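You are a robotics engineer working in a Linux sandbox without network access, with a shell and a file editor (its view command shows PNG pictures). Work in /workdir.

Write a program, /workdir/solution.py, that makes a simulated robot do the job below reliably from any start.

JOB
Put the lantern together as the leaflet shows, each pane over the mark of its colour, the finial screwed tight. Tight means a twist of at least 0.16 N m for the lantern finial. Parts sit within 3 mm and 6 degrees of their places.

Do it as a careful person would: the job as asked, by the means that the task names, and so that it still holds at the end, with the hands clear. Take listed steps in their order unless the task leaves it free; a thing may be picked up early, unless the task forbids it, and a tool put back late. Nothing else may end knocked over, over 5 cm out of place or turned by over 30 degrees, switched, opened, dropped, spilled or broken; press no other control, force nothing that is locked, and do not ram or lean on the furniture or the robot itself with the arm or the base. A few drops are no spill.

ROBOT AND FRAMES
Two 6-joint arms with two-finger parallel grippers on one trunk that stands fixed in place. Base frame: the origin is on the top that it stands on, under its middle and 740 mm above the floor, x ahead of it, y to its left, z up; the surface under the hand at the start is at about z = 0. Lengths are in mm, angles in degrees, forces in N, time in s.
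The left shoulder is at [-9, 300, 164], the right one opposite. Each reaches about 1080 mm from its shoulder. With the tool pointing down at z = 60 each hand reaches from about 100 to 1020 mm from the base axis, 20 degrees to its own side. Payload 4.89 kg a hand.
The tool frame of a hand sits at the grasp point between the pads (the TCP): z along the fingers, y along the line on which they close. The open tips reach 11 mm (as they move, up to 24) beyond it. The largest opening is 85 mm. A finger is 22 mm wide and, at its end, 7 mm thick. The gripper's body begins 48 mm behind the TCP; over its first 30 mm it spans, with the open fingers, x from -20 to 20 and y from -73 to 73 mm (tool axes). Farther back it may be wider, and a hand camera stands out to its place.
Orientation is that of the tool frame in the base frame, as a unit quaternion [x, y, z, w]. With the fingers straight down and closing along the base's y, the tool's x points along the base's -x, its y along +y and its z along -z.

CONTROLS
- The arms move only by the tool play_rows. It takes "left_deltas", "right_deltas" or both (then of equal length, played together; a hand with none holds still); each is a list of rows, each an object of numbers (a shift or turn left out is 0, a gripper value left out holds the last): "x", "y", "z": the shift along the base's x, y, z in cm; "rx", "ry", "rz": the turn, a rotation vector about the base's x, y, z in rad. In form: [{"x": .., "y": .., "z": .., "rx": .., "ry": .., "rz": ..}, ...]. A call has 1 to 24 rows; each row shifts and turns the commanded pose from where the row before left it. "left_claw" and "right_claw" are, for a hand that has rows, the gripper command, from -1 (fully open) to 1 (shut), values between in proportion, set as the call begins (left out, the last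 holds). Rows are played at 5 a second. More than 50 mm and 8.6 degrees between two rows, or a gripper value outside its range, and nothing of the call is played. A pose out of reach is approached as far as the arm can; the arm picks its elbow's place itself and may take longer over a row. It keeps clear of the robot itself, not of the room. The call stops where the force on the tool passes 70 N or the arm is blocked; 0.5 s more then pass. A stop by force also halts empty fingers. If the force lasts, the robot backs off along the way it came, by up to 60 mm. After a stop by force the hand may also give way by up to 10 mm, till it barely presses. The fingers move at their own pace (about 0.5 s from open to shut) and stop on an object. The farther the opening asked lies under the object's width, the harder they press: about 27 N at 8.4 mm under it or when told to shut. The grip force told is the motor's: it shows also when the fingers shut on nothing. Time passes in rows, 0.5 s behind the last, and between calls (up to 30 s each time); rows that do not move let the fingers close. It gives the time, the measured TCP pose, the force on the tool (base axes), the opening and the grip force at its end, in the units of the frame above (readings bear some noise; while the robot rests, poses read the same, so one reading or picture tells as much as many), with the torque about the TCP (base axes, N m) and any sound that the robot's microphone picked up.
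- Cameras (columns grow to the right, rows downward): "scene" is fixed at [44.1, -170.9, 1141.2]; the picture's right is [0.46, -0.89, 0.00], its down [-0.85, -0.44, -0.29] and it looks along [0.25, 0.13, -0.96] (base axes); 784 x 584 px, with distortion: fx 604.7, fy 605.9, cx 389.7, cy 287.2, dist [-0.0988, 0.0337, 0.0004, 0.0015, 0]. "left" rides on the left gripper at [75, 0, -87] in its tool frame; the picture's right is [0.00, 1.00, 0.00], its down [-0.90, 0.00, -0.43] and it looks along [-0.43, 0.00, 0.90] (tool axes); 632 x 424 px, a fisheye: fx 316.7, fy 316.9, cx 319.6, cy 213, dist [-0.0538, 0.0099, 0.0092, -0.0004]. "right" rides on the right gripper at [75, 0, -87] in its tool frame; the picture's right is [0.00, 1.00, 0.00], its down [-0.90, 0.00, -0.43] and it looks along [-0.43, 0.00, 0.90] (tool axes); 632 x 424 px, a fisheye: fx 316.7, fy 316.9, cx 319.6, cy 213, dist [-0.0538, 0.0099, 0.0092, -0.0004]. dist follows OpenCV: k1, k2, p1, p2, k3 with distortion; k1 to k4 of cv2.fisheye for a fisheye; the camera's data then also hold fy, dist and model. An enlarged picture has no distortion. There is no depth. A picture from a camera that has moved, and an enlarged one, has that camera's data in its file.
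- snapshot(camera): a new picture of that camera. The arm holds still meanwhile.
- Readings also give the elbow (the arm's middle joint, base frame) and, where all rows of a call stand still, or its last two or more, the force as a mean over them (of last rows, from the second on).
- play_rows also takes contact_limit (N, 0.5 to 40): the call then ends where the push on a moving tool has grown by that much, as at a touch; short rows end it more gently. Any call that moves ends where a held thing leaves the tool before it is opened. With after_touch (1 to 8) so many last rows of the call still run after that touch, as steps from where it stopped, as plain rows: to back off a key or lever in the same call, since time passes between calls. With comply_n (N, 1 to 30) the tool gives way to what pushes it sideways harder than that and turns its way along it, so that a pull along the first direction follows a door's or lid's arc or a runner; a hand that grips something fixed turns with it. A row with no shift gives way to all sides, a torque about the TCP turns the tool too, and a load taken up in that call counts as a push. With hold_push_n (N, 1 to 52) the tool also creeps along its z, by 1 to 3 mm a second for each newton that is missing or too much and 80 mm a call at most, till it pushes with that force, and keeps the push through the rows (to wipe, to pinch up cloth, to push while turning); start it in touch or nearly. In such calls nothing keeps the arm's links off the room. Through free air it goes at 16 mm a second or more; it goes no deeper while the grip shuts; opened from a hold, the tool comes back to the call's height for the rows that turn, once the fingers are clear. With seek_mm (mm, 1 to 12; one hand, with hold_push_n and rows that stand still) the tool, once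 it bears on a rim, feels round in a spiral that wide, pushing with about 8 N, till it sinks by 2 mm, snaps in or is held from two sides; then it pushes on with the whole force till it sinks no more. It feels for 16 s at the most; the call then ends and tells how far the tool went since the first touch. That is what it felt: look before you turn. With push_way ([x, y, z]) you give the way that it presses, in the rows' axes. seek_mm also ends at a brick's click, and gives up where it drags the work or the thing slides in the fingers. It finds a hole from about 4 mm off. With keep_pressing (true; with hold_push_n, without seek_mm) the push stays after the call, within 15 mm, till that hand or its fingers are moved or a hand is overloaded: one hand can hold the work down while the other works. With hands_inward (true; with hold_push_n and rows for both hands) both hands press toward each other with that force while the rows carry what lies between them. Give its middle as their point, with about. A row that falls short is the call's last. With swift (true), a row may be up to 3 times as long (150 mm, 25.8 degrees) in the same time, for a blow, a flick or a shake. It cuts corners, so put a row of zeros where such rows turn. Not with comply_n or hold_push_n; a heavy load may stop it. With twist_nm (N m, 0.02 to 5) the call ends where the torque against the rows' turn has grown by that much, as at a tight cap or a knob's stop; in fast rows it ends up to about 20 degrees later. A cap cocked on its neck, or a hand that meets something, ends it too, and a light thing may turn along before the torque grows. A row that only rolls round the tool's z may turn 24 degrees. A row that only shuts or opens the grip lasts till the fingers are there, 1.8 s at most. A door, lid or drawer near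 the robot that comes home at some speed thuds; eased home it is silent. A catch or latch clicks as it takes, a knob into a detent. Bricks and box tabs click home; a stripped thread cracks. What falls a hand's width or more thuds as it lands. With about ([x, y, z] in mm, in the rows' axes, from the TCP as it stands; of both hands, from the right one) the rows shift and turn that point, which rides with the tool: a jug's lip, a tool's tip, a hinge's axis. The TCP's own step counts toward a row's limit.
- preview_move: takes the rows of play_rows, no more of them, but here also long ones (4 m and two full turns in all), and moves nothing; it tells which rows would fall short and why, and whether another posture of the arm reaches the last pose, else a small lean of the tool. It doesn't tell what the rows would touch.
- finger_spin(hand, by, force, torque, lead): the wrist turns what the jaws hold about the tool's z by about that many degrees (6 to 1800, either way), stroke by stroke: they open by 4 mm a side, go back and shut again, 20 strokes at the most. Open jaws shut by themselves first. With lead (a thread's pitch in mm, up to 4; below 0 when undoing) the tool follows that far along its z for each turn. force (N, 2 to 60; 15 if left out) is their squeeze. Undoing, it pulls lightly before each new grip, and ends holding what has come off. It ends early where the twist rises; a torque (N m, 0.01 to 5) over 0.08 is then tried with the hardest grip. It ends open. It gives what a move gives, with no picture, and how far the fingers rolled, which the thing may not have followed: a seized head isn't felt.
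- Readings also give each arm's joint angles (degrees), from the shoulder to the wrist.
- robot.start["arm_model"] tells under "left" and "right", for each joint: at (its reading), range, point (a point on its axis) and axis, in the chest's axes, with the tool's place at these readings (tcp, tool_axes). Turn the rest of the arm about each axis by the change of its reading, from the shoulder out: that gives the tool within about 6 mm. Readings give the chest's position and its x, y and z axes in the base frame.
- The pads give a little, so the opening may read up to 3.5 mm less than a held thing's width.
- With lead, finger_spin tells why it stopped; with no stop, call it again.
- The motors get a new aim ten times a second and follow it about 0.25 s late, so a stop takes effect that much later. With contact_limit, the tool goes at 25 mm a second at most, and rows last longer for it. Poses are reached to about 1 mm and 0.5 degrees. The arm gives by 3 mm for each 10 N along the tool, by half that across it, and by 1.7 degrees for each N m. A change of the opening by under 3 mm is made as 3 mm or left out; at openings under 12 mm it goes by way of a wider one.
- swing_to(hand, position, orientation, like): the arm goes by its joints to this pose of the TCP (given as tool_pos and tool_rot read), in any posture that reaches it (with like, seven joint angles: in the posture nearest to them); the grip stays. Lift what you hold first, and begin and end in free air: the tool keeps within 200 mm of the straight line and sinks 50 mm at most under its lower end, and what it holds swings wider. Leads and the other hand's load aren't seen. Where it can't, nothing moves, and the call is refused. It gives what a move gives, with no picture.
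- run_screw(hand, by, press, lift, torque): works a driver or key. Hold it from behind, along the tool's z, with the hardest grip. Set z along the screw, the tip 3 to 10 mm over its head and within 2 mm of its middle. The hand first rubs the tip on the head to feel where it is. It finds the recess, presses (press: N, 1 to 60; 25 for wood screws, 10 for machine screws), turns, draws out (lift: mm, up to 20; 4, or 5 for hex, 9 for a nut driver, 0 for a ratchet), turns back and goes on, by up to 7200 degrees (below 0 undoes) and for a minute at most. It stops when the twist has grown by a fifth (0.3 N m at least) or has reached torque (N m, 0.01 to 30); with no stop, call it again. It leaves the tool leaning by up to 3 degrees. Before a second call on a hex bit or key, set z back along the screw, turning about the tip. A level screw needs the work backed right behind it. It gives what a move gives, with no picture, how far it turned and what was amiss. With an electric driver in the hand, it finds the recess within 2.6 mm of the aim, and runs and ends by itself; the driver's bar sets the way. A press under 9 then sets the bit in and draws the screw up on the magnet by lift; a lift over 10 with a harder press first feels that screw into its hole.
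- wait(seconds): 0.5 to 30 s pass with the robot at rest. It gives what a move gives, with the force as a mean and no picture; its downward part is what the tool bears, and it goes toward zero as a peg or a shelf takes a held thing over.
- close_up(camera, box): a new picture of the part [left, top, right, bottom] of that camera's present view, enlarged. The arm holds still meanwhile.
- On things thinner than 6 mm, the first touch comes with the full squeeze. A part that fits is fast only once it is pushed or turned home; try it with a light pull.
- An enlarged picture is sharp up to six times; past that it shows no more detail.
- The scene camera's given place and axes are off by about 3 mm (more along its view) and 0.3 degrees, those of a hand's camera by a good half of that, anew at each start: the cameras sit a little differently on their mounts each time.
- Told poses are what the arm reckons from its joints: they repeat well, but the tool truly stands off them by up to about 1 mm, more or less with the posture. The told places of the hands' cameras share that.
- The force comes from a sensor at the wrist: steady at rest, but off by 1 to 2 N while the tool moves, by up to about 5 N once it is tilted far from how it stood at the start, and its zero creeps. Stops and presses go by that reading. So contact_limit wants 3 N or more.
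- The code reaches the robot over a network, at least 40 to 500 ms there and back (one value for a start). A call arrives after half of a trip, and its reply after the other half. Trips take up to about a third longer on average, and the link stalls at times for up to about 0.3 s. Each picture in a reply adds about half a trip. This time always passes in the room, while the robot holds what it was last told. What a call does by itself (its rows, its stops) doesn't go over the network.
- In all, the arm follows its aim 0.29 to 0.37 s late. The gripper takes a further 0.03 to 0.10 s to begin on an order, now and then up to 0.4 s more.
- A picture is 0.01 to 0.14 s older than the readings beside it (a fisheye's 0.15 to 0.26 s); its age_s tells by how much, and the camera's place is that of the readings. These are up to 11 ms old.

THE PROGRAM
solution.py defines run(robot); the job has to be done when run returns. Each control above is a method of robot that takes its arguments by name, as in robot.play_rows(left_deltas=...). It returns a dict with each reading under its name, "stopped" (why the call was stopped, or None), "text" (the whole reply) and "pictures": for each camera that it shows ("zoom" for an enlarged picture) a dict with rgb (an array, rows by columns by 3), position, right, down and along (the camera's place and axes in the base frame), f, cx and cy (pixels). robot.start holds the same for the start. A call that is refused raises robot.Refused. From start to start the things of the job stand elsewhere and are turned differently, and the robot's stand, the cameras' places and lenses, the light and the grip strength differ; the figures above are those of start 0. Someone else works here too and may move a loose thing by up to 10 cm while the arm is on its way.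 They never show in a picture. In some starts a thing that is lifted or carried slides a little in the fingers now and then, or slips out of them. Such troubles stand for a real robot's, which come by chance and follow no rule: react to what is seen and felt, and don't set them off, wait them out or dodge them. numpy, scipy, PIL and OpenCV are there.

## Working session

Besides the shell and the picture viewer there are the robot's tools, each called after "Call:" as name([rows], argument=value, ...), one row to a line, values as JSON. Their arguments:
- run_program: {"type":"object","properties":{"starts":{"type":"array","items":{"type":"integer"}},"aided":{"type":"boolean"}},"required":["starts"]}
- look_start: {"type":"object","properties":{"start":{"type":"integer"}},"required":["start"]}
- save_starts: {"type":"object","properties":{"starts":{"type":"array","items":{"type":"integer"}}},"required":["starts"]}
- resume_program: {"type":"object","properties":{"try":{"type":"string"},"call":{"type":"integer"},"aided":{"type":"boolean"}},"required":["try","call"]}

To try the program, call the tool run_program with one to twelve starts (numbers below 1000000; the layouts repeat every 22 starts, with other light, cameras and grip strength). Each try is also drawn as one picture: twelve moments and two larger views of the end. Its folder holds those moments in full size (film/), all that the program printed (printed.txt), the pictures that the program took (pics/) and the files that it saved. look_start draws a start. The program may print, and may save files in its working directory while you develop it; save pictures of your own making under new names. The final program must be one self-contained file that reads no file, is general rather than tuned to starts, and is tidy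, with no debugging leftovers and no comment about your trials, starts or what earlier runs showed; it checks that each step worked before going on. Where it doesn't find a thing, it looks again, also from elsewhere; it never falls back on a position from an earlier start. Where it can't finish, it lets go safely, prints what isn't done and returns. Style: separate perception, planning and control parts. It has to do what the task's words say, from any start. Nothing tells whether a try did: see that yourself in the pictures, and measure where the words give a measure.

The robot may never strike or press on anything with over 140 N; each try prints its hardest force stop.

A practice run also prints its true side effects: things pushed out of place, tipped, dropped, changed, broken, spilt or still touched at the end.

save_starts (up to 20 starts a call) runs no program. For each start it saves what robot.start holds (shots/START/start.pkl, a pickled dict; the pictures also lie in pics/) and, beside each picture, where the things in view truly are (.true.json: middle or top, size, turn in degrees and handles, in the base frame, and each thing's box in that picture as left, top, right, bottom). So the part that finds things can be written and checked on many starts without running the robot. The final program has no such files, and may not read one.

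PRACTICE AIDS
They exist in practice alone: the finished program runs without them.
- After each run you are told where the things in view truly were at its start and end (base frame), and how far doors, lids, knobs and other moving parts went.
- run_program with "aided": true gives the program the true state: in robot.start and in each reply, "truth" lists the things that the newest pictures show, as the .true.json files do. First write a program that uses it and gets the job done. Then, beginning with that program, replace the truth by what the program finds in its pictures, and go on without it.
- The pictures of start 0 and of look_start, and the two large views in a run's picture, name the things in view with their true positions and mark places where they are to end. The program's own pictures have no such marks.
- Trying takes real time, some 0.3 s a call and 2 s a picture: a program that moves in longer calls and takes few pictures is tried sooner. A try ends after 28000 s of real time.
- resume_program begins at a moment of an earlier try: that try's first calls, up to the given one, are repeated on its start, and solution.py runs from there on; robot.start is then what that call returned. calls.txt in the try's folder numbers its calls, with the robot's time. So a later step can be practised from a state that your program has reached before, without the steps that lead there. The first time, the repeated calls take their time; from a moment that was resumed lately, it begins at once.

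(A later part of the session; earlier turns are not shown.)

```bash
cd /workdir; cat src/g_plan.py src/f_room.py
```

```text
# ============================================================================ planning: grips and moves

GRIP_TILTS = (0, 15, 30, 40, 45, 50, 60, 75, 90, 105, 120, 135, 180)    # of the hand against the part's axis
EDGE_TILTS = (40, 50, 70, 90)
NARROW_LEEWAY, WIDE_LEEWAY = 9.0, 26.0    # how much wider than a part the fingers open: at least, and at most
HALF_FINGER = 11.0


def grips(kind):
    """The ways to hold a part, as poses of the tool in the part's frame."""
    handling = HANDLING[kind]
    for tilt, flip in itertools.product(GRIP_TILTS, (0, 180)):
        pinch = (kind.size[1] - handling.pinch if tilt > 120 and kind is CUP else handling.pinch) * UP
        slants = {pitch: np.radians(pitch - tilt) for pitch, _ in kind.rests if abs(pitch - tilt) <= handling.slant}
        depths = [(carry(kind.resting(pitch, 0), [pinch])[0, 2] - 2 - HALF_FINGER * abs(np.sin(slant))) / np.cos(slant)
                  for pitch, slant in slants.items()]
        if depths:
            yield (shift(*pinch) @ turn("y", -tilt) @ FINGERS_DOWN @ turn("z", flip)
                   @ shift(z=min(*depths, 10.0) - finger_reach(handling.width)))
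    for tilt, flip in itertools.product(EDGE_TILTS, (0, 180)) if kind in PANES.values() else ():
        corner = turn("z", -90) @ shift(3.5, 0, 75)    # of the finger tips: a little beyond the pane's far face
        yield (corner @ turn("y", -tilt) @ shift(-HALF_FINGER) @ FINGERS_DOWN @ turn("z", flip)
               @ shift(z=-finger_reach(kind.size[0])))


@dataclass(eq=False)
class Place:
    """Where a thing may rest, in any of several poses."""
    poses: np.ndarray
    carrier: Thing = None
    cost: float = 0.0

    @property
    def final(self):
        return self.carrier is not None and self.carrier.kind is FRAME


@dataclass(eq=False)
class Hold:
    """How a hand holds a thing at a place, and the straight way out from there."""
    side: str
    grip: np.ndarray
    place: Place
    pose: np.ndarray
    lift: np.ndarray
    postures: np.ndarray
    opening: float
    cost: float


class Planner:
    """Plans for the room and the arms as they are at one moment."""

    def __init__(self, room, postures):
        self.room, self.postures = room, postures
        self.pans = {side: room.pans(side, postures[side][0]) for side in SIDES}
        self.parkings = functools.cache(self._parkings)

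    def _parkings(self, side):
        """Postures in which an arm can wait: the present one, then others from its own side inward."""
        now, (low, high) = self.postures[side], self.pans[side]
        low, high = min(max(low, -75), high), max(min(high, 75), low)
        options = np.array([self.room.arms[side].posture(pan, out, height)
                            for pan in np.linspace(low, high, int((high - low) / 15) + 2)
                            for out, height in ((380, 380), (270, 520), (460, 640), (180, 640))])
        options[:, 5] = np.clip(now[5], -90, 90)
        return [now, *options[self.room.clearance(side, options) > 0]]

    def homes(self, side):
        """Postures to withdraw to, the best first."""
        return sorted(self.parkings(side)[1:], key=lambda parking: np.abs(parking - (-20, -15, 98, 0, 0, 0))[:3].sum())

    def other_can_yield(self, side, postures):
        return any(self.room.from_other(side, postures, parking).min() > 0 for parking in self.parkings(other(side)))

    def journey(self, side, goal, onward=()):
        """A way for the other arm to step aside, and one to the goal, from which the onward postures are free."""
        here, (there, *parkings) = self.postures[side], self.parkings(other(side))
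        needed, passed = np.vstack([goal, *onward]), np.linspace(here, goal, 12)

        def merit(parking):
            spare = [min(self.room.from_other(side, postures, parking).min(), 150) for postures in (needed, passed)]
            return sum(spare) - 0.2 * np.abs(parking - there).max()

        for parking in [there, *sorted(parkings, key=merit, reverse=True)[:10]]:
            if self.room.from_other(side, needed, parking).min() > 0:
                way = self.room.route(side, here, goal, parking)
                if way is not None:
                    aside = way[:0] if parking is there else self.room.route(other(side), there, parking, here)
                    if aside is not None:
                        return aside, way
        return None

    def _reachable(self, side, postures, hand=None, solids=None):
        low, high = self.pans[side]
        failures = sum(np.abs(postures - failure).max(-1, keepdims=True) < 10 for failure in self.room.failures[side])
        within = (postures[..., :1] >= low) & (postures[..., :1] <= high) & (failures < 2)
        return self.room.clearance(side, np.where(within, postures, np.nan), hand, solids)

    def viewpoints(self, side, point, away):
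        """Postures that show the point to a hand from that far away, each unlike the ones before."""
        load = self.room.load
        back = shift(-100 if load and load.side == side and load.thing.kind is ROOF else 0, 0, -away)
        for slant in (0, 30, 55):
            tools = np.array([shift(*point) @ turn("z", yaw) @ turn("y", slant) @ FINGERS_DOWN @ turn("z", roll) @ back
                              for yaw in range(0, 360, 30) for roll in ((0, 90, 180, 270) if slant else (0,))])
            postures = self.room.arms[side].joints(tools)
            usable = [k for k in np.flatnonzero(self._reachable(side, postures) > 0)
                      if self.other_can_yield(side, postures[[k]])]
            chosen = sorted(usable, key=lambda k: np.abs(postures[k] - self.postures[side]).max())[:1]
            while len(chosen) < min(3, len(usable)):
                chosen.append(max(usable, key=lambda k: angle_between(tools[chosen], tools[k]).min()))
            yield from postures[chosen]

    def hold(self, thing, place, side, grip):
        """The best way for a hand to have the thing at a place with that grip, or None."""
        kind, handling, arm = thing.kind, HANDLING[thing.kind], self.room.arms[side]
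        poses = place.poses[180 - lean(place.poses @ grip) < (handling.tilt if place.final else handling.slant) + 4]
        if not len(poses):
            return None
        tools, width = poses @ grip, span(kind, grip)
        solids, body = self.room.solids(without=[thing]), kind.solids.at(poses[0])
        around = self.room.solids(without=[thing, *self.room.all_of(LEAFLET)])
        top = (around if place.final else around + body).top(kind.middle(poses[0]), 110)
        lifts = np.tile(max(70.0, top + 22 - body.rims()[:, 2].min()) * UP, (len(poses), 1))
        if lean(tools).min() < 175 and not place.final and not by_edges(kind, grip):
            lifts = np.vstack([lifts, tools[:, :3, 2] * lifts[:, 2:] / tools[:, 2:3, 2]])
            poses, tools = np.vstack([poses, poses]), np.vstack([tools, tools])
        lines = shifts_by(np.linspace(0 * lifts, lifts, 4)) @ tools
        postures, hand = arm.joints(lines), hand_balls(width + NARROW_LEEWAY)
        hand[:, 2] -= 4 * by_edges(kind, grip)    # there the tips may touch what the pane lies on
        spare = self._reachable(side, postures, hand, solids).min(0)
        openings = width + np.clip(NARROW_LEEWAY + 2 * spare - 4, NARROW_LEEWAY, WIDE_LEEWAY)
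        holds = []
        for k in np.flatnonzero((spare > 0) & (np.ptp(postures[..., 5], axis=0) < 90)):
            hidden = not place.final and solids.hide(kind.middle(poses[k])[None], carry(lines[-1, k], [HAND_CAMERA]))[0]
            slant, across, aslant = 180 - lean(tools[k]), max(0.0, -arm.side * tools[k, 1, 3]), np.hypot(*lifts[k, :2])
            strain, travel = arm.strain(postures[:, k]).max(), np.abs(postures[-1, k] - self.postures[side]).max()
            cost = 0.6 * slant + across / 30 + aslant / 40 + 15 * hidden - min(spare[k], 18) + 15 * strain + travel / 60
            holds.append(Hold(side, grip, place, poses[k], shift(*lifts[k]), postures[:, k], openings[k], cost))
        holds.sort(key=lambda hold: hold.cost)
        return next((hold for hold in holds if self.other_can_yield(side, hold.postures)), None)

    def _open_spots(self, thing):
        """Points on the table with room for a part, and what each costs; the cheapest first."""
        points = spread(np.arange(150, 700, 20), np.arange(-700, 700, 20), [15])
        points = points[self.room.table.find_simplex(points[:, :2]) >= 0]
        free = np.minimum(self.room.obstacles(without=[thing]).distance(points) - max(thing.kind.size) / 2, 100)
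        from_bases = np.array([np.linalg.norm(points[:, :2] - arm.base[:2], axis=1) for arm in self.room.arms.values()])
        from_thing = np.linalg.norm(points - thing.middle(), axis=1)
        costs = (100 - free) / 4 + np.abs(from_bases - 480).min(0) / 20 + from_thing / 60
        order = [k for k in costs.argsort() if free[k] >= 25]
        return points[order], costs[order]

    def _first_drag(self, thing, height, tilts, drags):
        """A hold with the finger tips at a height on a thing, and the first drag that it can follow; or None."""
        along = heading(thing.pose, np.abs(thing.pose[2, :3]).argmin())
        tips = inverse(thing.pose) @ shift(*thing.middle()[:2], height) @ turn("z", along)
        options = [tips @ turn("z", yaw) @ turn("y", tilt) @ shift(-HALF_FINGER * np.sign(tilt)) @ FINGERS_DOWN
                   @ shift(z=-finger_reach(0)) for yaw in range(0, 360, 45) for tilt in tilts]
        holds = [self.hold(thing, Place(thing.pose[None]), side, grip) for side in SIDES for grip in options]
        for drag, hold in itertools.product(drags, sorted(filter(None, holds), key=lambda hold: hold.cost)[:6]):
            if self.hold(thing, Place((drag @ thing.pose)[None]), hold.side, hold.grip):
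                return hold, drag
        return None

    def frame_drag(self):
        """If the lantern would block a shoulder: a hold in the frame's socket, and the shortest drag that clears it."""
        frame = self.room.all_of(FRAME)[0]
        others = self.room.obstacles(without=[frame])
        drags = [shift(length * np.cos(bearing), length * np.sin(bearing))
                 for length in range(10, 50, 5) for bearing in np.radians(range(0, 360, 10))]
        for body in (frame.solids() + ROOF.solids.at(frame.pose @ shift(z=HANDLING[ROOF].seat)), frame.solids()):
            if self.room.shoulder_room(body) > 0:
                return None
            clearing = [drag for drag in drags if self.room.shoulder_room(body.at(drag)) > 6
                        and others.distance(frame.solids().at(drag).rims()).min() > 12]
            if plan := self._first_drag(frame, HANDLING[FRAME].pinch, (0,), clearing):
                return plan
        return None

    def part_drag(self, thing):
        """For a part that cannot be taken where it lies: a hold on top of it, and a drag into the open; or None."""
        others, outline = self.room.obstacles(without=[thing]), carry(thing.pose, thing.kind.edges.points[::9])
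        least = min(others.distance(outline).min(), 5) - 2
        ways = (self._open_spots(thing)[0] - thing.middle()) * (1, 1, 0)
        drags = [shift(*way) for way in ways if 30 < np.linalg.norm(way) < 160
                 and others.distance(outline + np.linspace(0, way, 12)[:, None]).min() > least]
        return self._first_drag(thing, outline[:, 2].max(), (0, -25, 25, -45, 45), drags)

    def seats(self, kind):
        """The free places for a part in the lantern."""
        handling, frame = HANDLING[kind], self.room.all_of(FRAME)[0]
        base = self.room.all_of(handling.base)[0].pose @ shift(z=handling.seat)
        if kind not in PANES.values():
            return [Place(kind.alike(base), frame)]
        grooves = [base @ turn("z", 45 * k) @ shift(GROOVE_APOTHEM) @ turn("z", 90)
                   for k, colour in enumerate(MARK_COLOURS) if PANES[colour] is kind]
        return [Place(kind.alike(groove), frame) for groove in grooves if not self.room.pane_in(groove)]

    def stopovers(self, thing, in_racks=True):
        """Places where a part can be set down, to be taken anew in another way or by the other hand."""
        kind = thing.kind
        stances = [turn("z", yaw) @ kind.resting(pitch, spin)
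                   for pitch, spin in kind.rests if 0 < pitch <= 90 for yaw in range(0, int(kind.period) or 360, 30)]
        places = []
        if kind not in PANES.values():
            stances.insert(0, HERE)
        elif in_racks:
            places += [Place(kind.alike(slot), rack) for rack in self.room.all_of(RACK)
                       for slot in rack.pose @ RACK_SLOTS if not self.room.pane_in(slot)]
        spots = []
        for point, cost in zip(*self._open_spots(thing)):
            if len(spots) < 8 and all(np.linalg.norm(point - spot) >= 90 for spot in spots):
                spots.append(point)
                places += [Place(kind.alike(shift(*point[:2]) @ stance), cost=cost) for stance in stances]
        return places

    def _mover(self, thing):
        """A function that gives the cheapest single move of the thing from a place to one of some others."""
        options = list(grips(thing.kind))
        hold = functools.cache(lambda place, side, k: self.hold(thing, place, side, options[k]))

        def cheapest(origin, targets):
            moves = [(source.cost + target.cost + place.cost, source)
                     for side in SIDES for k in range(len(options)) for place in targets
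                     if (target := hold(place, side, k)) and (source := hold(origin, side, k))]
            return min(moves, key=lambda move: move[0], default=None)
        return cheapest

    def _stages(self, thing, cheapest):
        """The seats, then the places one move away from those, and so on."""
        stage, rest = self.seats(thing.kind), None
        while stage:
            yield stage
            rest = self.stopovers(thing) if rest is None else rest
            moves = {place: move for place in rest if (move := cheapest(place, stage))}
            for place, move in moves.items():
                place.cost += move[0]
            rest = [place for place in rest if place not in moves]
            stage = sorted(moves, key=lambda place: place.cost)

    def first_move(self, things):
        """The thing that takes the fewest moves to fit, and the hold for the first of them; or None."""
        movers = [self._mover(thing) for thing in things]
        origins = [Place(thing.kind.alike(thing.pose)) for thing in things]
        for stages in itertools.zip_longest(*map(self._stages, things, movers), fillvalue=[]):
            moves = [(move[0], thing, move[1])
                     for thing, cheapest, origin, stage in zip(things, movers, origins, stages)
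                     if (move := cheapest(origin, stage))]
            if moves:
                return min(moves, key=lambda move: move[0])[1:]
        return None

    def clearing_move(self, things):
        """A pane that blocks a shoulder on the side of the things, and a hold to lay it on the table with; or None."""
        sides = {side_of(thing.middle()) for thing in things} or SIDES
        panes = [pane for kind in PANES.values() for pane in self.room.loose(kind)]
        for pane in sorted(panes, key=lambda pane: abs(pane.middle()[1])):
            if self.room.shoulder_room(pane.solids(), sides) < 0:
                if move := self._mover(pane)(Place(pane.kind.alike(pane.pose)), self.stopovers(pane, in_racks=False)):
                    return pane, move[1]
        return None

    def next_hold(self, onward=True, in_racks=True):
        """Where best to bring the thing in the hand: on towards its seat, or just down; or None."""
        load = self.room.load
        stages = self._stages(load.thing, self._mover(load.thing)) if onward else [self.stopovers(load.thing, in_racks)]
        for stage in stages:
            holds = [hold for place in stage if (hold := self.hold(load.thing, place, load.side, load.grip))]
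            if holds:
                return min(holds, key=lambda hold: hold.cost + hold.place.cost)
        return None


# ============================================================================ planning: ways through the room

SIDES = ("left", "right")
WALL_X = 740.0
JOINT_MARGIN = 4.0
BASE_BERTH = 99.0    # that an arm gives to the axis of the other one's base
ALL_PANS = np.arange(-170.0, 171.0, 2.0)


def other(side):
    return SIDES[1 - SIDES.index(side)]


def side_of(point):
    return SIDES[int(point[1] < 0)]


def gap_between(centres, radii, other_centres, other_radii):
    """The narrowest gap between two sets of balls."""
    squares = ((centres ** 2).sum(-1)[..., None] + (other_centres ** 2).sum(-1)[..., None, :]
               - 2 * centres @ np.swapaxes(other_centres, -1, -2))
    return (np.sqrt(np.maximum(squares, 0.0)) - radii[:, None] - other_radii).min((-1, -2))


@dataclass
class Load:
    side: str
    thing: Thing
    grip: np.ndarray
    width: float
    doubtful: bool = False    # it may sit askew in the fingers
    slack: float = 0.0    # it may hang that much higher than the grip tells

    def rims(self):
        return carry(inverse(self.grip), self.thing.kind.solids.rims())


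class Room:
    """Everything that the arms have to keep clear of, and ways that do so."""

    SHOULDER, UPPER_ARM, FOREARM = 5, 12, 23    # where these end among an arm's balls

    def __init__(self, start):
        chest = np.array(start["chest position"])
        self.arms = {side: Arm(start["arm_model"][side], chest) for side in SIDES}
        self.hands = dict.fromkeys(SIDES, hand_balls(FULL_OPENING))    # with what they carry
        self.things, self.load = [], None
        self.lost_at = None    # where a part was last known to be
        self.failures = collections.defaultdict(list)    # for each arm, postures at which something went wrong
        self.table = None    # the part of it that things were seen to stand on, once the tall ones are known
        self.trunk = (Solids.cylinder(HERE, 50, (0, 90)) + Solids.box(HERE, (-120, 64), (-31, 31), (80, 112))
                      + Solids.cylinder(shift(-20, 0, 100) @ turn("y", -12.8), 26, (0, 690))
                      + Solids.box(HERE, (-210, -60), (-70, 70), (750, 1100)))
        for arm in self.arms.values():
            foot = shift(*arm.base[:2])
            self.trunk += Solids.cylinder(foot, 76, (0, 60)) + Solids.cylinder(foot, 61, (0, 232))

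    def all_of(self, kind):
        return [thing for thing in self.things if thing.kind is kind]

    def loose(self, kind):
        return [thing for thing in self.all_of(kind) if not thing.fitted]

    def fitted(self):
        return {thing for thing in self.things if thing.fitted}

    def solids(self, without=()):
        return sum((thing.solids() for thing in self.things if thing not in without), Solids())

    def obstacles(self, without=()):
        """The things and the robot's own body."""
        return self.solids(without) + self.trunk

    def outline_table(self):
        feet = [thing.solids().rims()[:, :2] for thing in self.things] + [self.trunk.poses[self.trunk.rounds, :2, 3]]
        self.table = Delaunay(np.vstack(feet))

    def group(self, thing):
        """A thing with all that it carries or is carried by."""
        carrier = thing.carrier or thing
        return [member for member in self.things if carrier in (member, member.carrier)]

    def relocate(self, thing, pose):
        change = pose @ inverse(thing.pose)
        for member in self.group(thing):
            member.pose = change @ member.pose

    def pane_in(self, slot):
        panes = (thing for thing in self.things if thing.kind in PANES.values() and thing.carrier)
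        return next((pane for pane in panes if distance(pane.pose, slot) < 22), None)

    def _bear(self, load):
        self.load = load
        rims = np.pad(load.rims(), ((0, 0), (0, 1)), constant_values=2)
        self.hands[load.side] = np.vstack([hand_balls(load.width), rims])

    def take(self, side, thing, grip):
        self.things.remove(thing)
        thing.carrier = None
        self._bear(Load(side, thing, grip, span(thing.kind, grip)))

    def catch(self, width):
        """Notes that the load has slid until the fingers caught it where it is thinner: at worst, by its very top."""
        load = self.load
        slid = finger_reach(width) - load.rims()[:, 2].min()
        self._bear(Load(load.side, load.thing, load.grip @ shift(z=-slid), width, True, load.slack + slid))

    def let_go(self, pose, carrier=None):
        """Notes that the hand is empty, and where it has left its load."""
        load, self.load = self.load, None
        self.hands[load.side] = hand_balls(load.width + NARROW_LEEWAY)
        load.thing.pose, load.thing.carrier = pose, carrier
        self.things.append(load.thing)

    def lose(self, thing):
        self.things.remove(thing)
        self.lost_at = thing.middle() * (1, 1, 0)

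    def clearance(self, side, joints, hand=None, solids=None):
        """For each posture, the room to spare from things, the table and the robot's own body."""
        arm = self.arms[side]
        usable = ((joints > arm.limits[:, 0] + JOINT_MARGIN) & (joints < arm.limits[:, 1] - JOINT_MARGIN)).all(-1)
        usable &= (joints[..., 2] > 12) & (joints[..., 2] < 156) & (np.abs(joints[..., 4] - 90) < 68)
        spare = np.full(usable.shape, -np.inf)
        if not usable.any():
            return spare
        centres, radii = arm.balls(joints[usable], self.hands[side] if hand is None else hand)
        berths = np.r_[arm.LINK_BALLS[:, 5], np.where(radii > 40, 5.0, 1.5)[len(arm.LINK_BALLS):]]
        from_room = np.minimum(WALL_X - centres[..., 0], centres[..., 2] + np.where(radii > 10, -2.5, 30))
        gaps = np.minimum((solids or self.solids()).distance(centres), from_room) - berths
        far = slice(self.SHOULDER, None)
        gaps[:, far] = np.minimum(gaps[:, far], self.trunk.distance(centres[:, far]) - 11)
        from_base = np.linalg.norm(centres[..., :2] - self.arms[other(side)].base[:2], axis=-1) - BASE_BERTH
        gaps = np.minimum(gaps, np.maximum(from_base, centres[..., 2] - 250))
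        inner, outer = slice(self.UPPER_ARM), slice(self.FOREARM, None)
        own = gap_between(centres[:, inner], radii[inner], centres[:, outer], radii[outer])
        spare[usable] = np.minimum((gaps - radii).min(1), own - 28)
        return spare

    def from_other(self, side, joints, other_joints):
        """For each posture, the room to spare from the other arm in the given posture."""
        return gap_between(*self.arms[side].balls(joints, self.hands[side]),
                           *self.arms[other(side)].balls(other_joints, self.hands[other(side)])) - 25

    def shoulder_gaps(self, side, pans, solids):
        """For each angle of the first joint, the room between the shoulder and the solids."""
        centres, radii = self.arms[side].balls(np.outer(pans, np.eye(6)[0]), self.hands[side])
        return (solids.distance(centres[:, :self.SHOULDER]) - radii[:self.SHOULDER]).min(1)

    def shoulder_room(self, solids, sides=SIDES):
        """The room that the solids leave to the shoulders, however these turn."""
        return min(self.shoulder_gaps(side, ALL_PANS, solids).min() for side in sides)

    def pans(self, side, now):
        """The range that the first joint can turn through before the shoulder meets a thing."""
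        if self.table is None:
            return now, now
        gaps = self.shoulder_gaps(side, np.r_[now, ALL_PANS], self.solids())
        blocked = ALL_PANS[gaps[1:] < min(gaps[0], 0.0)]
        return blocked[blocked < now].max(initial=-160.0) + 2, blocked[blocked > now].min(initial=160.0) - 2

    def _swing(self, side, start, goal):
        """The postures along a move by the joints, at most one row apart."""
        poses = self.arms[side].poses(np.linspace(start, goal, 21))
        rows = np.maximum(distance(poses[:-1], poses[1:]) / 40, angle_between(poses[:-1], poses[1:]) / 7.4) + 1e-6
        along = np.r_[0.0, np.cumsum(rows)]
        share = np.interp(np.linspace(0, along[-1], int(np.ceil(along[-1])) + 1), along, np.linspace(0, 1, 21))
        return start + share[:, None] * (goal - start)

    def _detours(self, side, start, goal):
        """Lists of postures to pass between two others, the short ways first."""
        arm = self.arms[side]
        ends = arm.poses(np.array([start, goal]))
        yield []
        for height in ends[:, 2, 3].max() + np.array([0, 40, 90, 160, 250]):
            raised = ends.copy()
            raised[:, 2, 3] = height
            yield list(arm.joints(raised))
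        for height, out in itertools.product((330, 450, 580), (400, 280, 560)):
            raised = ends.copy()
            raised[:, 2, 3] = np.maximum(np.minimum(raised[:, 2, 3] + 100, height), raised[:, 2, 3])
            first, last = arm.joints(raised)
            drawn_in = arm.posture(0, out, height)
            yield [first] + [np.r_[end[0], drawn_in[1:5], end[5]] for end in (first, last)] + [last]
            yield [np.r_[end[0], drawn_in[1:5], end[5]] for end in (start, goal)]

    def route(self, side, start, goal, other_joints):
        """Postures that lead from start to goal clear of everything, or None."""
        def spare(joints):
            return np.minimum(self.clearance(side, joints, solids=solids), self.from_other(side, joints, other_joints))

        solids = self.solids()
        at_start, at_goal = spare(np.array([start, goal]))
        if not at_goal > min(at_start - 2, 0):
            return None
        fallback = None
        for vias in self._detours(side, start, goal):
            corners = [start, *vias, goal]
            if np.isnan(corners).any():
                continue
            way = np.concatenate([self._swing(side, a, b)[1:] for a, b in zip(corners, corners[1:])
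                                  if np.abs(a - b).max() > 0.2] or [goal[None]])
            fine = np.stack([(np.vstack([start, way[:-1]]) + way) / 2, way], 1).reshape(-1, 6)
            count = np.arange(len(fine))
            room = spare(fine)
            if (room > np.minimum(20, np.minimum(at_start + 3 * count, at_goal + 3 * count[::-1]) - 2)).all():
                return way
            merit = np.minimum(room, 20).mean()
            if room.min() > min(at_start, at_goal, 2) - 2 and (fallback is None or merit > fallback[0] + 1):
                fallback = merit, way
        return fallback and fallback[1]
```

```bash
cd /workdir; cat src/d_eyes.py src/h_control.py src/b_parts.py; cat dev/lib.py dev/log.py dev/rev.py dev/t40.py
```

```text
# ============================================================================ perception: finding and measuring

def grounded(pose):
    """An upright pose that is off the table by no more than a camera's error, put right on it."""
    return shift(z=-pose[2, 3]) @ pose if lean(pose) < 3 and abs(pose[2, 3]) < 9 else pose


class Eyes:
    """The hand cameras, used from where the hands stand."""

    def __init__(self, robot, hands, room):
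        self.robot, self.hands, self.room = robot, hands, room
        self.lenses = robot.start["pictures"]
        self.mounts = {side: inverse(hands.pose(side)) @ Camera(self.lenses[side]).pose for side in SIDES}
        self.corrections = {}    # from where a camera is told to be to where it is
        self.greys = {}

    def _view(self, side, picture):
        balls = [np.column_stack(arm.balls(self.hands.joints(name), hand_outline(self.hands.opening(name))))
                 for name, arm in self.room.arms.items()]
        return View(side, picture, self.corrections.get(side), self.greys[side], np.vstack(balls))

    def wide(self, side):
        picture = self.robot.snapshot(camera=side)["pictures"][side]
        if side not in self.greys:
            self.greys[side] = table_grey(picture)
        return self._view(side, picture)

    def close(self, side, point, size):
        """An enlarged view that spans the size (mm) about a point."""
        camera = Camera(self.lenses[side])
        camera.pose = self.hands.pose(side) @ self.mounts[side]
        sharpest = 53 * max(unit(point - camera.eye) @ camera.pose[:3, 2], 0.5)
        half = np.clip(size / 2 * camera.scale(point), sharpest, 200)
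        centre = np.clip(camera.project(point), half, camera.size - 1 - half)
        box = [int(edge) for edge in (*(centre - half), *(centre + half))]
        return self._view(side, self.robot.close_up(camera=side, box=box)["pictures"]["zoom"])

    def screen(self, without=()):
        """What may stand in front of a thing."""
        screen, load = self.room.obstacles(without), self.room.load
        return screen + load.thing.kind.solids.at(self.hands.pose(load.side) @ inverse(load.grip)) if load else screen

    @staticmethod
    def _clearest(views, kind, screen, fallen=False):
        found = [(clearness, view, point) for view in views for clearness, point in hints(view, kind, screen, fallen)]
        return [(view, point) for _, view, point in sorted(found, key=lambda hint: -hint[0])[:3]]

    def discover(self, views, kind, pose, without=()):
        """A sure fit of a kind that rests as in the pose where no other thing is known, from wide views; or None."""
        screen, patch = self.screen(without), PATCHES[kind]
        for view, point in self._clearest(views, kind, screen):
            if kind is not LEAFLET:
                view = self.close(view.side, point, max(kind.size) + 2 * patch.radius)
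            fit = search(view, kind, shift(*point[:2]) @ kind.stances([grounded(pose)]), patch.radius, screen)
            if fit.support > patch.support and min(fit.paint, fit.share) > 0.5 and screen.distance(fit.middle) > 5:
                return fit
        return None

    def _best_new(self, fits):
        """The best of the fits that lie in plain sight and apart from the known things, or None."""
        def new(fit):
            twins = (np.linalg.norm(twin.middle() - fit.middle) for twin in self.room.all_of(fit.kind))
            return self.screen().distance(fit.middle) > 0 and min(twins, default=np.inf) > 15

        sure = [fit for fit in fits if fit.good and fit.share > 0.5 and new(fit)]
        return max(sure, key=lambda fit: fit.merit, default=None)

    def glimpse(self, views, kind):
        """A first fit of a fallen part, from wide views; or None."""
        screen, radius = self.screen(), PATCHES[kind].radius
        size = max(kind.size) + 2 * radius
        return self._best_new(search_fallen([self.close(view.side, point, size)], kind, point, radius, screen)
                              for view, point in self._clearest(views, kind, screen, fallen=True))

    def study(self, views, kind, point):
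        """A sure fit of a fallen part near a point, from close views from several sides; or None."""
        orders = [views[k:] + views[:k] for k in range(len(views))]
        return self._best_new(search_fallen(order, kind, point, 16, self.screen()) for order in orders)

    def measure(self, side, thing, radius=12.0):
        """Fits a known thing anew, whichever way it has turned."""
        kind, pose, middle, screen = thing.kind, grounded(thing.pose), thing.middle(), self.screen([thing])
        view = self.close(side, middle, 1.2 * max(kind.size) + 2 * radius)
        fit = refine([view], kind, pose, shift(*middle), (3, 3, 0.3, 0, 0, 3), screen)
        if fit.support > 0.85:
            return replace(fit, paint=1.0)    # the edges tell that it has stayed, even if glare hides its colours
        toppled = [kind.resting(pitch, spin) for pitch, spin in kind.rests
                   if abs(pitch - lean(pose)) > 10 and not thing.fitted]
        moved = search(view, kind, shift(*middle[:2]) @ kind.stances([pose, *toppled]), radius, screen)
        return fit if fit.good and fit.support > moved.support - 0.1 * (lean(pose) > 8) else moved

    def read_rack(self, view, rack):
        """Notes which pane stands in each slot that the view shows."""
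        for slot in rack.pose @ RACK_SLOTS:
            pane = self.room.pane_in(slot)
            fit = read_slot(view, slot, self.screen([pane]))
            if fit.support > 0.55 and fit.paint > 0.2:
                if pane is None:
                    self.room.things.append(pane := Thing(fit.kind, slot, rack))
                pane.votes[fit.kind] += fit.paint * fit.share
                pane.kind = pane.votes.most_common(1)[0][0]
                face_on, along = abs(unit(view.eye - pane.middle()) @ slot[:3, 1]), (inverse(slot) @ fit.pose)[0, 3]
                if fit.share > 0.5 and face_on > 0.12 and distance(slot @ shift(along), pane.pose) > 1.5:
                    pane.pose = slot @ shift(along)
            elif pane and fit.share > 0.5:
                self.room.things.remove(pane)

    def in_hand(self):
        """Fits the held part, which may have slid and swung between the pads."""
        load = self.room.load
        kind, tool = load.thing.kind, self.hands.pose(load.side)
        pose, pinch = tool @ inverse(load.grip), tool @ shift(z=finger_reach(load.width) - 10)
        view = self.close(load.side, kind.middle(pose), 1.6 * max(kind.size) + 20)
        swing = 0.3 if kind is DOME else 3.0    # a ball's swing does not show
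        spreads = (1.5, 0.7, 4, 0.7, swing, 3 if kind is ROOF else 1)
        turned = [pinch @ turn("y", swung * swing) @ inverse(pinch) @ pose for swung in (0, -1.7, 1.7)]
        turned += [pose @ turn("z", rolled) for rolled in (-5, 5, -10, 10, -15, 15) if kind is ROOF]    # round neck
        fits = [refine([view], kind, shift(z=-slid) @ guess, pinch, spreads, Solids(), 2)
                for slid in range(-3, 22, 3) for guess in turned]
        return max(fits, key=lambda fit: fit.support - 0.02 * angle_between(fit.pose, pose))

    def confirm(self, side, thing):
        """Fits a part where it should be in the lantern."""
        view = self.close(side, thing.middle(), 1.3 * max(thing.kind.size) + 10)
        spreads = (1.5, 1.5, 2, 1.5, 1.5, 2)
        return refine([view], thing.kind, thing.pose, shift(*thing.middle()), spreads, self.screen([thing]), 2.5)


# ============================================================================ control

REAR_PAN = 45.0    # from there on the shoulder is behind its own base, where nothing stands
FOLDED = (-45, 65, 20, 90, 0)    # the other joints, with the hand high over the base
LIGHT_PUSH, FIRM_PUSH = 5.0, 12.0    # N
EMPTY_OPENING = 1.0    # the most that shut fingers read with nothing between them


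class Setback(Exception):
    """A step that did not go as planned and is worth another attempt."""


class Stuck(Exception):
    """A step that cannot be carried out as things stand."""


class Hands:
    """The robot's controls, in poses instead of rows."""

    def __init__(self, robot):
        self.robot = robot
        self.reading = robot.start

    def pose(self, side):
        pose = shift(*self.reading[f"{side}_tool_pos"])
        pose[:3, :3] = Rotation.from_quat(self.reading[f"{side}_tool_rot"]).as_matrix()
        return pose

    def joints(self, side):
        return np.delete(np.array(self.reading[f"{side}_joint angles"], float), 2)

    def opening(self, side):
        return float(self.reading[f"{side}_width"])

    def _play(self, side, rows, opening=None, **options):
        if opening is not None:
            options[f"{side}_claw"] = float(np.clip(1 - opening / 42.5, -1, 1))
        self.reading = self.robot.play_rows(**{f"{side}_deltas": rows}, **options)
        return self.reading["stopped"]

    def follow(self, side, poses, opening=None, **options):
        """Takes the tool through the poses and tells why it was stopped, if it was."""
        for batch in np.array_split(poses, (len(poses) + 19) // 20):
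            now = self.pose(side)
            batch = np.concatenate([now[None], blend(now, batch[0], 48.0, 8.4), batch[1:]])
            shifts = np.diff(batch[:, :3, 3], axis=0) / 10
            turns = Rotation.from_matrix(batch[1:, :3, :3] @ np.swapaxes(batch[:-1, :3, :3], 1, 2)).as_rotvec()
            rows = [dict(zip(("x", "y", "z", "rx", "ry", "rz"), map(float, row))) for row in np.hstack([shifts, turns])]
            if stopped := self._play(side, (rows + [{}, {}])[:24], opening, **options):
                return stopped
        return None

    def move(self, side, goal, step=20.0, **options):
        return self.follow(side, blend(self.pose(side), goal, step), **options)

    def swing(self, side, pose, joints):
        """Goes to a pose by the joints, into the posture nearest to the given one."""
        orientation = Rotation.from_matrix(pose[:3, :3]).as_quat()
        self.reading = self.robot.swing_to(hand=side, position=pose[:3, 3].tolist(), orientation=orientation.tolist(),
                                           like=np.insert(joints, 2, 0.0).tolist())
        return self.reading["stopped"]

    def grip(self, side, opening):
        self._play(side, [{}] * 4, opening)
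        return self.opening(side)

    def spin(self, side, degrees, torque):
        """Screws in what is between the fingers, and lets go of it; tells whether the torque was reached."""
        self.reading = self.robot.finger_spin(hand=side, by=degrees, force=15, torque=torque, lead=THREAD_PITCH)
        return "torque asked" in (self.reading["stopped"] or "")


class Mover:
    """Moves the arms along planned ways, and notices when a held part is lost."""

    def __init__(self, hands, room):
        self.hands, self.room = hands, room

    def planner(self):
        return Planner(self.room, {side: self.hands.joints(side) for side in SIDES})

    def check(self, stopped=None):
        load = self.room.load
        if load and self.hands.opening(load.side) < max(EMPTY_OPENING, load.width - 8):
            if (opening := self.hands.grip(load.side, 0)) > EMPTY_OPENING:
                self.room.catch(opening)
                raise Setback("it slid down in the fingers")
            self.room.let_go(self.hands.pose(load.side) @ inverse(load.grip))
            self.room.lose(load.thing)
            raise Setback("it slipped out of the fingers")
        if stopped:
            raise Setback(stopped)

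    def try_to_go(self, side, goal, onward=(), opening=None):
        """Brings an arm into a posture, with the other arm clear of the onward ones too; tells whether it got there."""
        if opening is not None:
            self.room.hands[side] = hand_balls(opening)
        journey = self.planner().journey(side, goal, onward)
        if journey is None:
            return False
        aside, way = journey
        stopped = len(aside) and self.hands.follow(other(side), self.room.arms[other(side)].poses(aside))
        stopped = stopped or self.hands.follow(side, self.room.arms[side].poses(way), opening)
        self.check()
        if stopped:
            self.room.failures[side].append(goal)
        return not stopped

    def rise(self, side):
        """Lifts a hand over everything; an arm that is bent over backwards comes up and to the front."""
        arm, now, pose = self.room.arms[side], self.hands.joints(side), self.hands.pose(side)
        if np.abs(arm.joints(pose) - now).max() < 10:
            self.try_to_go(side, arm.joints(shift(z=max(0, 370 - pose[2, 3])) @ pose))
            return
        pan = min(now[0], REAR_PAN)
        for joints in np.array([(now[0], *FOLDED), (pan, *FOLDED), arm.posture(pan, 250, 520)]):
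            self.check(self.hands.swing(side, arm.poses(joints), joints))

    def go(self, hold, opening=None):
        """Brings a hand to the upper end of a hold's straight way."""
        for _ in range(2):
            if self.try_to_go(hold.side, hold.postures[-1], hold.postures, opening):
                return
            self.withdraw()
        raise Setback("there is no free way")

    def withdraw(self):
        for side in sorted(SIDES, key=lambda side: -self.hands.joints(side)[0]):
            any(self.try_to_go(side, home) for home in self.planner().homes(side)[:4])

    def slide(self, side, goal, step=15.0):
        self.check(self.hands.move(side, goal, step))

    def wipe(self, side, goal):
        """Moves level to the goal, pressing lightly on what is under the fingers."""
        self.check(self.hands.move(side, goal, 4.0, hold_push_n=LIGHT_PUSH, push_way=[0, 0, -1]))

    def feel(self, side, goal, step=3.0, push=LIGHT_PUSH):
        """Moves gently towards the goal and tells whether something was touched on the way."""
        stopped = self.hands.move(side, goal, step, contact_limit=push)
        touched = "as much as was asked" in (stopped or "")
        self.check(None if touched else stopped)
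        return touched

    def sink(self, side, goal, guide):
        """Lowers a held part until it rests, more firmly if it binds in its guide; tells its height over the goal."""
        aim, height, push = shift(z=-3) @ goal, np.inf, LIGHT_PUSH
        while True:
            touched, before = self.feel(side, aim, 1.1, push), height
            now = self.hands.pose(side)
            height = now[2, 3] - goal[2, 3]
            stalled = height > before - 1.5
            if not touched or height < 1.5 or stalled and (push == FIRM_PUSH or not 4 < height < guide - 3):
                return height
            aim, push = shift(z=-3 - height) @ now, FIRM_PUSH if stalled else push

    def hop(self, side, goal):
        """Lifts a part off a rim and brings it over the goal, just as high."""
        raised = shift(z=3) @ self.hands.pose(side)
        self.slide(side, raised)
        self.feel(side, shift(z=raised[2, 3] - goal[2, 3]) @ goal, 1.0)
< truncated lines 293-397 >
...ross, (50, 102), (0, 270))
              + Solids.box(HERE, across, (-25, 50), (0, 125)))
    edges = rectangle((-210.7, 210.7), (0, 305), 8).at(sheet)
    return Kind("leaflet", (420, 265), edges, {"paper": paint}, solids, period=360)


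def rack_kind():
    bars = together(rectangle((-34, 34), bar) for bar in ((-92, -75), (-69, -27), (-21, 21), (27, 69), (75, 92)))
    paint = spread((-28, 0, 28), (-84, -58, -38, -10, 10, 38, 58, 84), [28])
    return Kind("rack", (184, 28), bars.at(shift(z=28)), {"wood": paint},
                Solids.box(HERE, (-34, 34), (-92, 92), (0, 28)), period=180)


def pane_kind(colour):
    edges = Edges.block(20, 2, 91)
    across = np.abs(edges.vectors[:, 1]) > 0
    return Kind(f"{colour} pane", (40, 91), edges[~across] + edges[across] * 5,
                {colour: spread((-19.5, -15, -5, 5, 15, 19.5), [0], (0, 0.5, 11, 28, 45, 63, 80, 90.5, 91))},
                Solids.box(HERE, (-20, 20), (-2, 2), (0, 91)), period=180, rests=((0, 0), (90, 0), (90, 90)),
                tumbles=((0, 0), *itertools.product((45, 70, 90), (0, 45, 70, 90, 110, 135))), tint=13)


def dome_kind():
    radii = (12.5, 18.3, 22.2, 24.6, 25.6, 25.7, 24.8, 22.8, 20.0, 16.9, 13.6, 10.0)
    skin = Edges.lathe(zip(radii, np.linspace(0, 34, len(radii))))
    holes = disc(4.55, 4.55).at(shift(z=34)) + disc(5.8, 5.8).at(turn("y", 180))
    return Kind("dome", (50, 34), skin[~skin.sharp] + holes * 3, {"copper": inside(13, 8, 22)},
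                stack((25.5, 24), (17, 34)), rests=((0, 0), (70, 0), (180, 0)), blur=0.7)


FRAME, ROOF, LEAFLET, RACK, DOME = frame_kind(), roof_kind(), leaflet_kind(), rack_kind(), dome_kind()
PANES = {colour: pane_kind(colour) for colour in PANE_COLOURS}
CUP = Kind("cup", (36, 30), Edges.lathe([(17, 0), (18, 1), (18, 30), (14.8, 30)]), {"grey": inside(10, 8, 28)},
           stack((18, 30)), rests=((0, 0), (90, 0), (180, 0)))
CANDLE = Kind("candle", (26, 71), Edges.lathe([(12, 0), (13, 1), (13, 68), (3, 71), (0.7, 71), (0.7, 75)]),
              {"wax": inside(7, 20, 66)}, stack((13, 70)), Solids.cylinder(HERE, 12, (1, 67)), rests=((0, 0), (90, 0)))
FINIAL = Kind("finial", (26, 39.5), Edges.lathe([(12.4, 0), (13, 1.2), (13, 16), (6, 21.5), (8, 28.5), (0.3, 39.5)]),
              {"brass": np.vstack([inside(6, 4, 13), inside(2, 20, 30)])}, stack((13, 18), (8, 39.5)),
              Solids.cylinder(HERE, 12, (1, 16)) + Solids.cylinder(HERE, 5, (16, 31)),
              rests=((90, 0), (0, 0), (116, 0)))
RACK_SLOTS = np.array([shift(0, y, 12) for y in (-72, -24, 24, 72)])
STEPS = [CUP, CANDLE, *(PANES[colour] for colour in PANE_COLOURS for _ in range(2)), ROOF, DOME, FINIAL]


@dataclass
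class Handling:
    """How a part is held, and where it belongs."""
    pinch: float    # the height at which the pads take it
    width: float    # its width there
    base: Kind    # what it is fitted to
    seat: float    # its height on that
    guide: float    # how far above that it enters its guide
    tilt: float    # how far the hand may lean when fitting it
    slant: float = 50.0    # how far it may lean elsewhere


HANDLING = {CUP: Handling(23, 36, FRAME, 24, 10, 15), CANDLE: Handling(54, 26, FRAME, 29.5, 24.5, 30),
            ROOF: Handling(66, 40, FRAME, 107, 9, 30), DOME: Handling(14, 49, ROOF, 75, 46, 30, 60),
            FINIAL: Handling(12, 26, ROOF, 108.7, 4.8, 0), FRAME: Handling(27, 0, None, 0, 0, 0),
            **dict.fromkeys(PANES.values(), Handling(81, 4, FRAME, 24, 92, 15))}
GROOVE_APOTHEM, SLOT_DEPTH = 62.0, 16.0
THREAD_PITCH, THREAD_LENGTH = 1.25, 7.5
UNDER_ROOF = Solids.cylinder(HERE, 66, (-HANDLING[ROOF].seat, 0))


def by_edges(kind, grip):
    """Whether a grip, the tool's pose in the part's frame, has a pane by its long edges."""
    return kind in PANES.values() and abs(grip[0, 1]) > 0.7


def span(kind, grip):
    """How wide a part is between the pads."""
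    return kind.size[0] if by_edges(kind, grip) else HANDLING[kind].width


@dataclass(eq=False)
class Thing:
    kind: Kind
    pose: np.ndarray
    carrier: "Thing" = None    # the frame or the rack that it is in
    votes: collections.Counter = field(default_factory=collections.Counter)    # for a pane, what it has looked like

    @property
    def fitted(self):
        return self.carrier is not None and self.carrier.kind is FRAME

    def solids(self):
        closed = self.kind is ROOF and self.fitted
        return (self.kind.solids + UNDER_ROOF if closed else self.kind.solids).at(self.pose)

    def middle(self):
        return self.kind.middle(self.pose)
import sys,glob,json,pickle,time
sys.path.insert(0,'/workdir/dev')
for f in sorted(glob.glob('/workdir/src/[a-z]_*.py')): exec(compile(open(f).read(),f,'exec'))
from PIL import Image
from cam import save,grid
def pic(f):
    if f.endswith('.pkl'):
        d=pickle.load(open(f,'rb')); return d['pic']
    p=json.load(open(f[:-4]+'.json')); p['rgb']=np.array(Image.open(f).convert('RGB')); return p
def draw(view,rgb,kind,pose,col=(0,255,0),screen=None,r=3,im=None):
    im=rgb.copy() if im is None else im
    t=Trace(view,kind,pose,screen or Solids(),320)
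    off=view.edge_offsets(t.pixels,t.normals,4) if len(t.pixels) else []
    for (u,v),o in zip(t.pixels,off): cv2.circle(im,(int(round(u*4)),int(round(v*4))),r,col if abs(o)<2 else (255,0,255),-1,cv2.LINE_AA,2)
    return im
KINDS={k.name:k for k in [FRAME,ROOF,LEAFLET,RACK,DOME,CUP,CANDLE,FINIAL,*PANES.values()]}
def dumps(run):
    run=glob.glob(f'/workdir/runs/{run}')[0] if not run.startswith(('/','runs')) else run
    files=[f for f in sorted(glob.glob(f'{run}/pics/*.png'),key=lambda f:int(f.split('/')[-1].split('_')[0])) if '/000_' not in f]
    out={}
    with open(f'{run}/dump.pkl','rb') as f:
        for file in files or [None]*9999:
            try: d=pickle.load(f)
            except Exception: break
            d['file']=file; out[d['n']]=d
    return out
def picfile(run,n): return dumps(run)[n]['file']
def mkview(d):
    p=pic(d['file']); c=inverse(Camera(p).pose)@d['pose']; v=View(d['side'],p,c if np.abs(c-HERE).max()>1e-4 else None,d['grey'],d['balls']); v.rgb=p['rgb']; return v


# ---- development logging (not part of the final program)
import time as _time
_LOG = open("log.txt", "w", buffering=1)
_ST = {"truth": None, "n": 0, "pic": 0, "t0": _time.time()}
_NAMES = {"cup": "candle cup", "rack": "pane holder", "leaflet": "leaflet"}


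def _log(*a):
    print(f"[{_ST['n']}]", *a, file=_LOG)


def _r(v, n=1):
    return np.round(np.asarray(v, float), n).tolist()


def _true(kind, point):
    name = _NAMES.get(kind.name, "lantern " + kind.name.split()[-1])
    c = [t for t in _ST["truth"] or [] if t["name"] == name]
    return min(c, key=lambda t: np.linalg.norm(np.array(t["centre"]) - point), default=None)


def _fit(f):
    if f is None:
        return "None"
    m = f.kind.middle(f.pose)
    s = f"{f.kind.name} {_r(m)} yaw{heading(f.pose, 2 if 45 < lean(f.pose) < 135 else 0):.1f} lean{lean(f.pose):.1f} s{f.support:.2f} p{f.paint:.2f} v{f.share:.2f} m{f.merit:.0f} {'GOOD' if f.good else 'bad'} pic{getattr(f.view, 'n', '')}"
    t = _true(f.kind, m)
    if t:
        c = carry(f.pose, [(0, 0, {"candle": 35.5}.get(f.kind.name, f.kind.size[1] / 2))])[0]
        s += f" err{_r(c - t['centre'])} T(yaw{t['yaw']:.0f} tilt{t['tilt']})"
    return s


class _Robot:
    def __init__(self, robot):
        self._robot, self.start, self.Refused = robot, robot.start, robot.Refused

    def __getattr__(self, name):
        def call(**k):
            out = getattr(self._robot, name)(**k)
            _ST["n"] += 1
            _ST["truth"] = out.get("truth") or _ST["truth"]
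            if out.get("stopped") and "as much as was asked" not in out["stopped"] or out.get("sound"):
                _log("  STOP", name, out.get("stopped"), out.get("sound"))
            return out
        return call


def _wrap(owner, name, after):
    inner = owner[name] if isinstance(owner, dict) else getattr(owner, name)

    def outer(*a, **k):
        try:
            out = inner(*a, **k)
        except Exception as e:
            _log(f"  !{name} {type(e).__name__} {e}")
            if not isinstance(e, (Setback, Stuck)):
                import traceback
                _log(traceback.format_exc())
            raise
        text = after(out, *a, **k)
        if text:
            _log(text)
        return out
    owner.__setitem__(name, outer) if isinstance(owner, dict) else setattr(owner, name, outer)


import pickle as _pickle
_DUMP = open("dump.pkl", "wb")


def _dump(**k):
    _pickle.dump(dict(n=_ST["n"], truth=_ST["truth"], **k), _DUMP)
    _DUMP.flush()


def _tag(view, eyes, side, picture):
    view.n = _ST["n"]
    load = eyes.room.load
    _dump(side=side, pose=view.pose.copy(), grey=eyes.greys[side], balls=view.balls, tool=eyes.hands.pose(side),
          things=[(t.kind.name, t.pose.copy(), t.fitted) for t in eyes.room.things], opening=eyes.hands.opening(side),
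          load=load and (load.side, load.thing.kind.name, load.grip, eyes.hands.pose(load.side)))


def _hand(out, eyes):
    load = eyes.room.load
    d = untwist(inverse(eyes.hands.pose(load.side) @ inverse(load.grip)) @ out.pose)
    return f"  in_hand d{_r(d)} " + _fit(out)


_wrap(Eyes, "_view", _tag)
_wrap(globals(), "search", lambda f, *a, **k: "  search " + _fit(f))
_wrap(globals(), "search_fallen", lambda f, v, *a, **k: f"  fallen{len(v)} " + _fit(f))
_wrap(globals(), "read_slot", lambda f, *a, **k: "    slot " + _fit(f))
_wrap(globals(), "calibration", lambda o, *a: f"calibration {_r(untwist(o[0]), 2)} {_r(o[1][:3, 3])}")
_wrap(Eyes, "in_hand", _hand)
_wrap(Eyes, "confirm", lambda f, e, s, t: f"  confirm d{_r(f.kind.middle(f.pose) - t.middle())} " + _fit(f))
_wrap(Mover, "try_to_go", lambda o, m, side, goal, *a, **k: None if o else f"  NO WAY {side} {_r(goal, 0)} from {_r(m.hands.joints(side), 0)} other {_r(m.hands.joints(other(side)), 0)}")
_wrap(Mover, "feel", lambda o, m, side, goal, *a: f"    feel {side} touched={o} off{_r(m.hands.pose(side)[:3, 3] - goal[:3, 3])} F{m.hands.reading[side + '_force']}")
_wrap(Mover, "sink", lambda o, m, side, goal, *a: f"  sink h{o:.1f} {m.room.load.thing.kind.name}")
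_wrap(Eyes, "measure", lambda f, *a, **k: "  measure " + _fit(f))
_wrap(Mover, "slide", lambda o, m, side, goal, *a: f"  slide off{_r(m.hands.pose(side)[:3, 3] - goal[:3, 3])} {angle_between(m.hands.pose(side), goal):.2f}" if distance(m.hands.pose(side), goal) > 0.45 else None)
_wrap(Hands, "grip", lambda o, h, side, w: f"  grip {w} -> {o}")
_wrap(Hands, "spin", lambda o, h, side, *a: f"  spin {o} z{h.pose(side)[2, 3]} rolled {h.reading.get('fingers rolled')} T{h.reading[side + '_ft_torque']} {h.reading['stopped']}")
_wrap(Planner, "first_move", lambda o, *a: f"PICK {o[0].kind.name} {o[1].side} at {_r(o[0].middle(), 0)} tilt{180 - lean(o[1].grip):.0f}{'E' if by_edges(o[0].kind, o[1].grip) else ''} cost{o[1].cost:.0f} q{_r(o[1].postures[0], 0)} t={_time.time() - _ST['t0']:.0f}" if o else "PICK none")
_wrap(Planner, "clearing_move", lambda o, *a: f"CLEAR {o[0].kind.name} {o[1].side} at {_r(o[0].middle(), 0)} tilt{180 - lean(o[1].grip):.0f}{'E' if by_edges(o[0].kind, o[1].grip) else ''} cost{o[1].cost:.0f}" if o else "CLEAR none")
_wrap(Planner, "next_hold", lambda o, *a, **k: f"PUT final={o.place.final} {_r(o.pose[:3, 3], 0)} lean{lean(o.pose):.0f} cost{o.cost:.0f} q{_r(o.postures[0], 0)}" if o else "PUT none")
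_wrap(Planner, "_first_drag", lambda o, p, t, *a: f"DRAG {t.kind.name} {o[0].side} {_r(t.middle(), 0)} by {_r(o[1][:2, 3], 0)} tilt{180 - lean(o[0].pose @ o[0].grip):.0f}" if o else "DRAG none")
_wrap(Mover, "wipe", lambda o, m, side, goal: f"  wipe off{_r(m.hands.pose(side)[:3, 3] - goal[:3, 3])} F{m.hands.reading[side + '_force']}")
_wrap(Mover, "withdraw", lambda *a: None)
for _name in ("_choose", "_take", "_place", "fit", "put_away", "make_room"):
    _wrap(Fitter, _name, lambda *a: None)
_wrap(Scout, "survey", lambda o, s: "SURVEY " + "; ".join(f"{t.kind.name} {_r(t.middle()[:2], 0)}" for t in s.room.things))
_plain_run = run


def run(robot):
    _plain_run(_Robot(robot))
    _log(f"END t={_time.time() - _ST['t0']:.0f}")
"""Compact review of run logs: python3 dev/rev.py runs/023* ..."""
import sys,re,ast,os
import numpy as np
for d in sys.argv[1:]:
    L=open(os.path.join(d,'log.txt')).read().splitlines()
    print('=====',d,L[-1][:80])
    surveyed=False; seq=[]; nb=0
    for k,l in enumerate(L):
        n=l.split(']')[0]+']'
        m=re.search(r'err(\[[^\]]*\])',l); e=np.array(ast.literal_eval(m.group(1))) if m else None
        if 'SURVEY' in l:
            surveyed=True; print(n,'survey done; bad searches',nb); continue
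        if 'CLEAR' in l and 'none' not in l: seq.append(n+'clear'); continue
        if 'PICK' in l and 'none' not in l:
            m=re.search(r'PICK (.*?) (left|right) .*tilt(\d+)',l); seq.append(f"{n}{m.group(1).replace(' pane','')}:{m.group(2)[0]}{m.group(3) if m.group(3)!='0' else ''}"); continue
        if 'PUT final=False' in l: seq[-1]+='~'; continue
        show=False
        if '!' in l or 'NO WAY' in l or 'none' in l: show=True
        if 'STOP' in l and 'torque asked' not in l: show=True
        if ' sink h' in l and float(re.search(r'h(-?[\d.]+)',l.split('sink')[1]).group(1))>2: show=True
        if 'search' in l and not surveyed or 'measure' in l or 'search' in l and 'GOOD' in l and 'measure' not in L[min(k+1,len(L)-1)]:
            if 'bad' in l:
                nb+=1; show=surveyed and ' v0.0' not in l
            elif surveyed and e is not None and 2.2<np.abs(e[:2]).max(): show=True
            elif 'frame' in l and float(re.search(r' p([\d.]+)',l).group(1))<0.6: show=True
        if 'in_hand' in l:
            dd=np.array(ast.literal_eval(re.search(r' d(\[[^\]]*\])',l).group(1)))
            show='bad' in l or (e is not None and (np.abs(e[:2]).max()>1.7 or abs(e[2])>2.5)) or np.abs(dd).max()>2.5
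        if 'confirm' in l:
            dd=np.array(ast.literal_eval(re.search(r' d(\[[^\]]*\])',l).group(1)))
            show='bad' in l or np.abs(dd).max()>2
        if show: print(l[:170])
    print(' '.join(seq))
exec(open('/workdir/dev/lib.py').read())
import re,types
for run in sys.argv[1:]:
    D=dumps(run); L=open(run+'/log.txt').read().splitlines()
    for l in L:
        if 'in_hand' not in l or ('roof' not in l and '-a' not in sys.argv): continue
        n=int(l[1:l.index(']')]); d=D[n]; v=mkview(d); side,name,grip,tool=d['load']; kind=KINDS[name]
        e=Eyes.__new__(Eyes); e.room=types.SimpleNamespace(load=Load(side,Thing(kind,HERE),grip,span(kind,grip))); e.hands=types.SimpleNamespace(pose=lambda s:tool); e.close=lambda *a:v
        t=time.time(); f=e.in_hand()
        print(run[-3:],n,'new',np.round(untwist(inverse(tool@inverse(grip))@f.pose),1),f's{f.support:.2f} {time.time()-t:.1f}s |',re.search(r'd\[.*?\]',l).group(0),re.search(r' s[\d.]+',l).group(0),re.search(r'err.*',l).group(0), np.round(f.middle,1), round(heading(f.pose),1))
```

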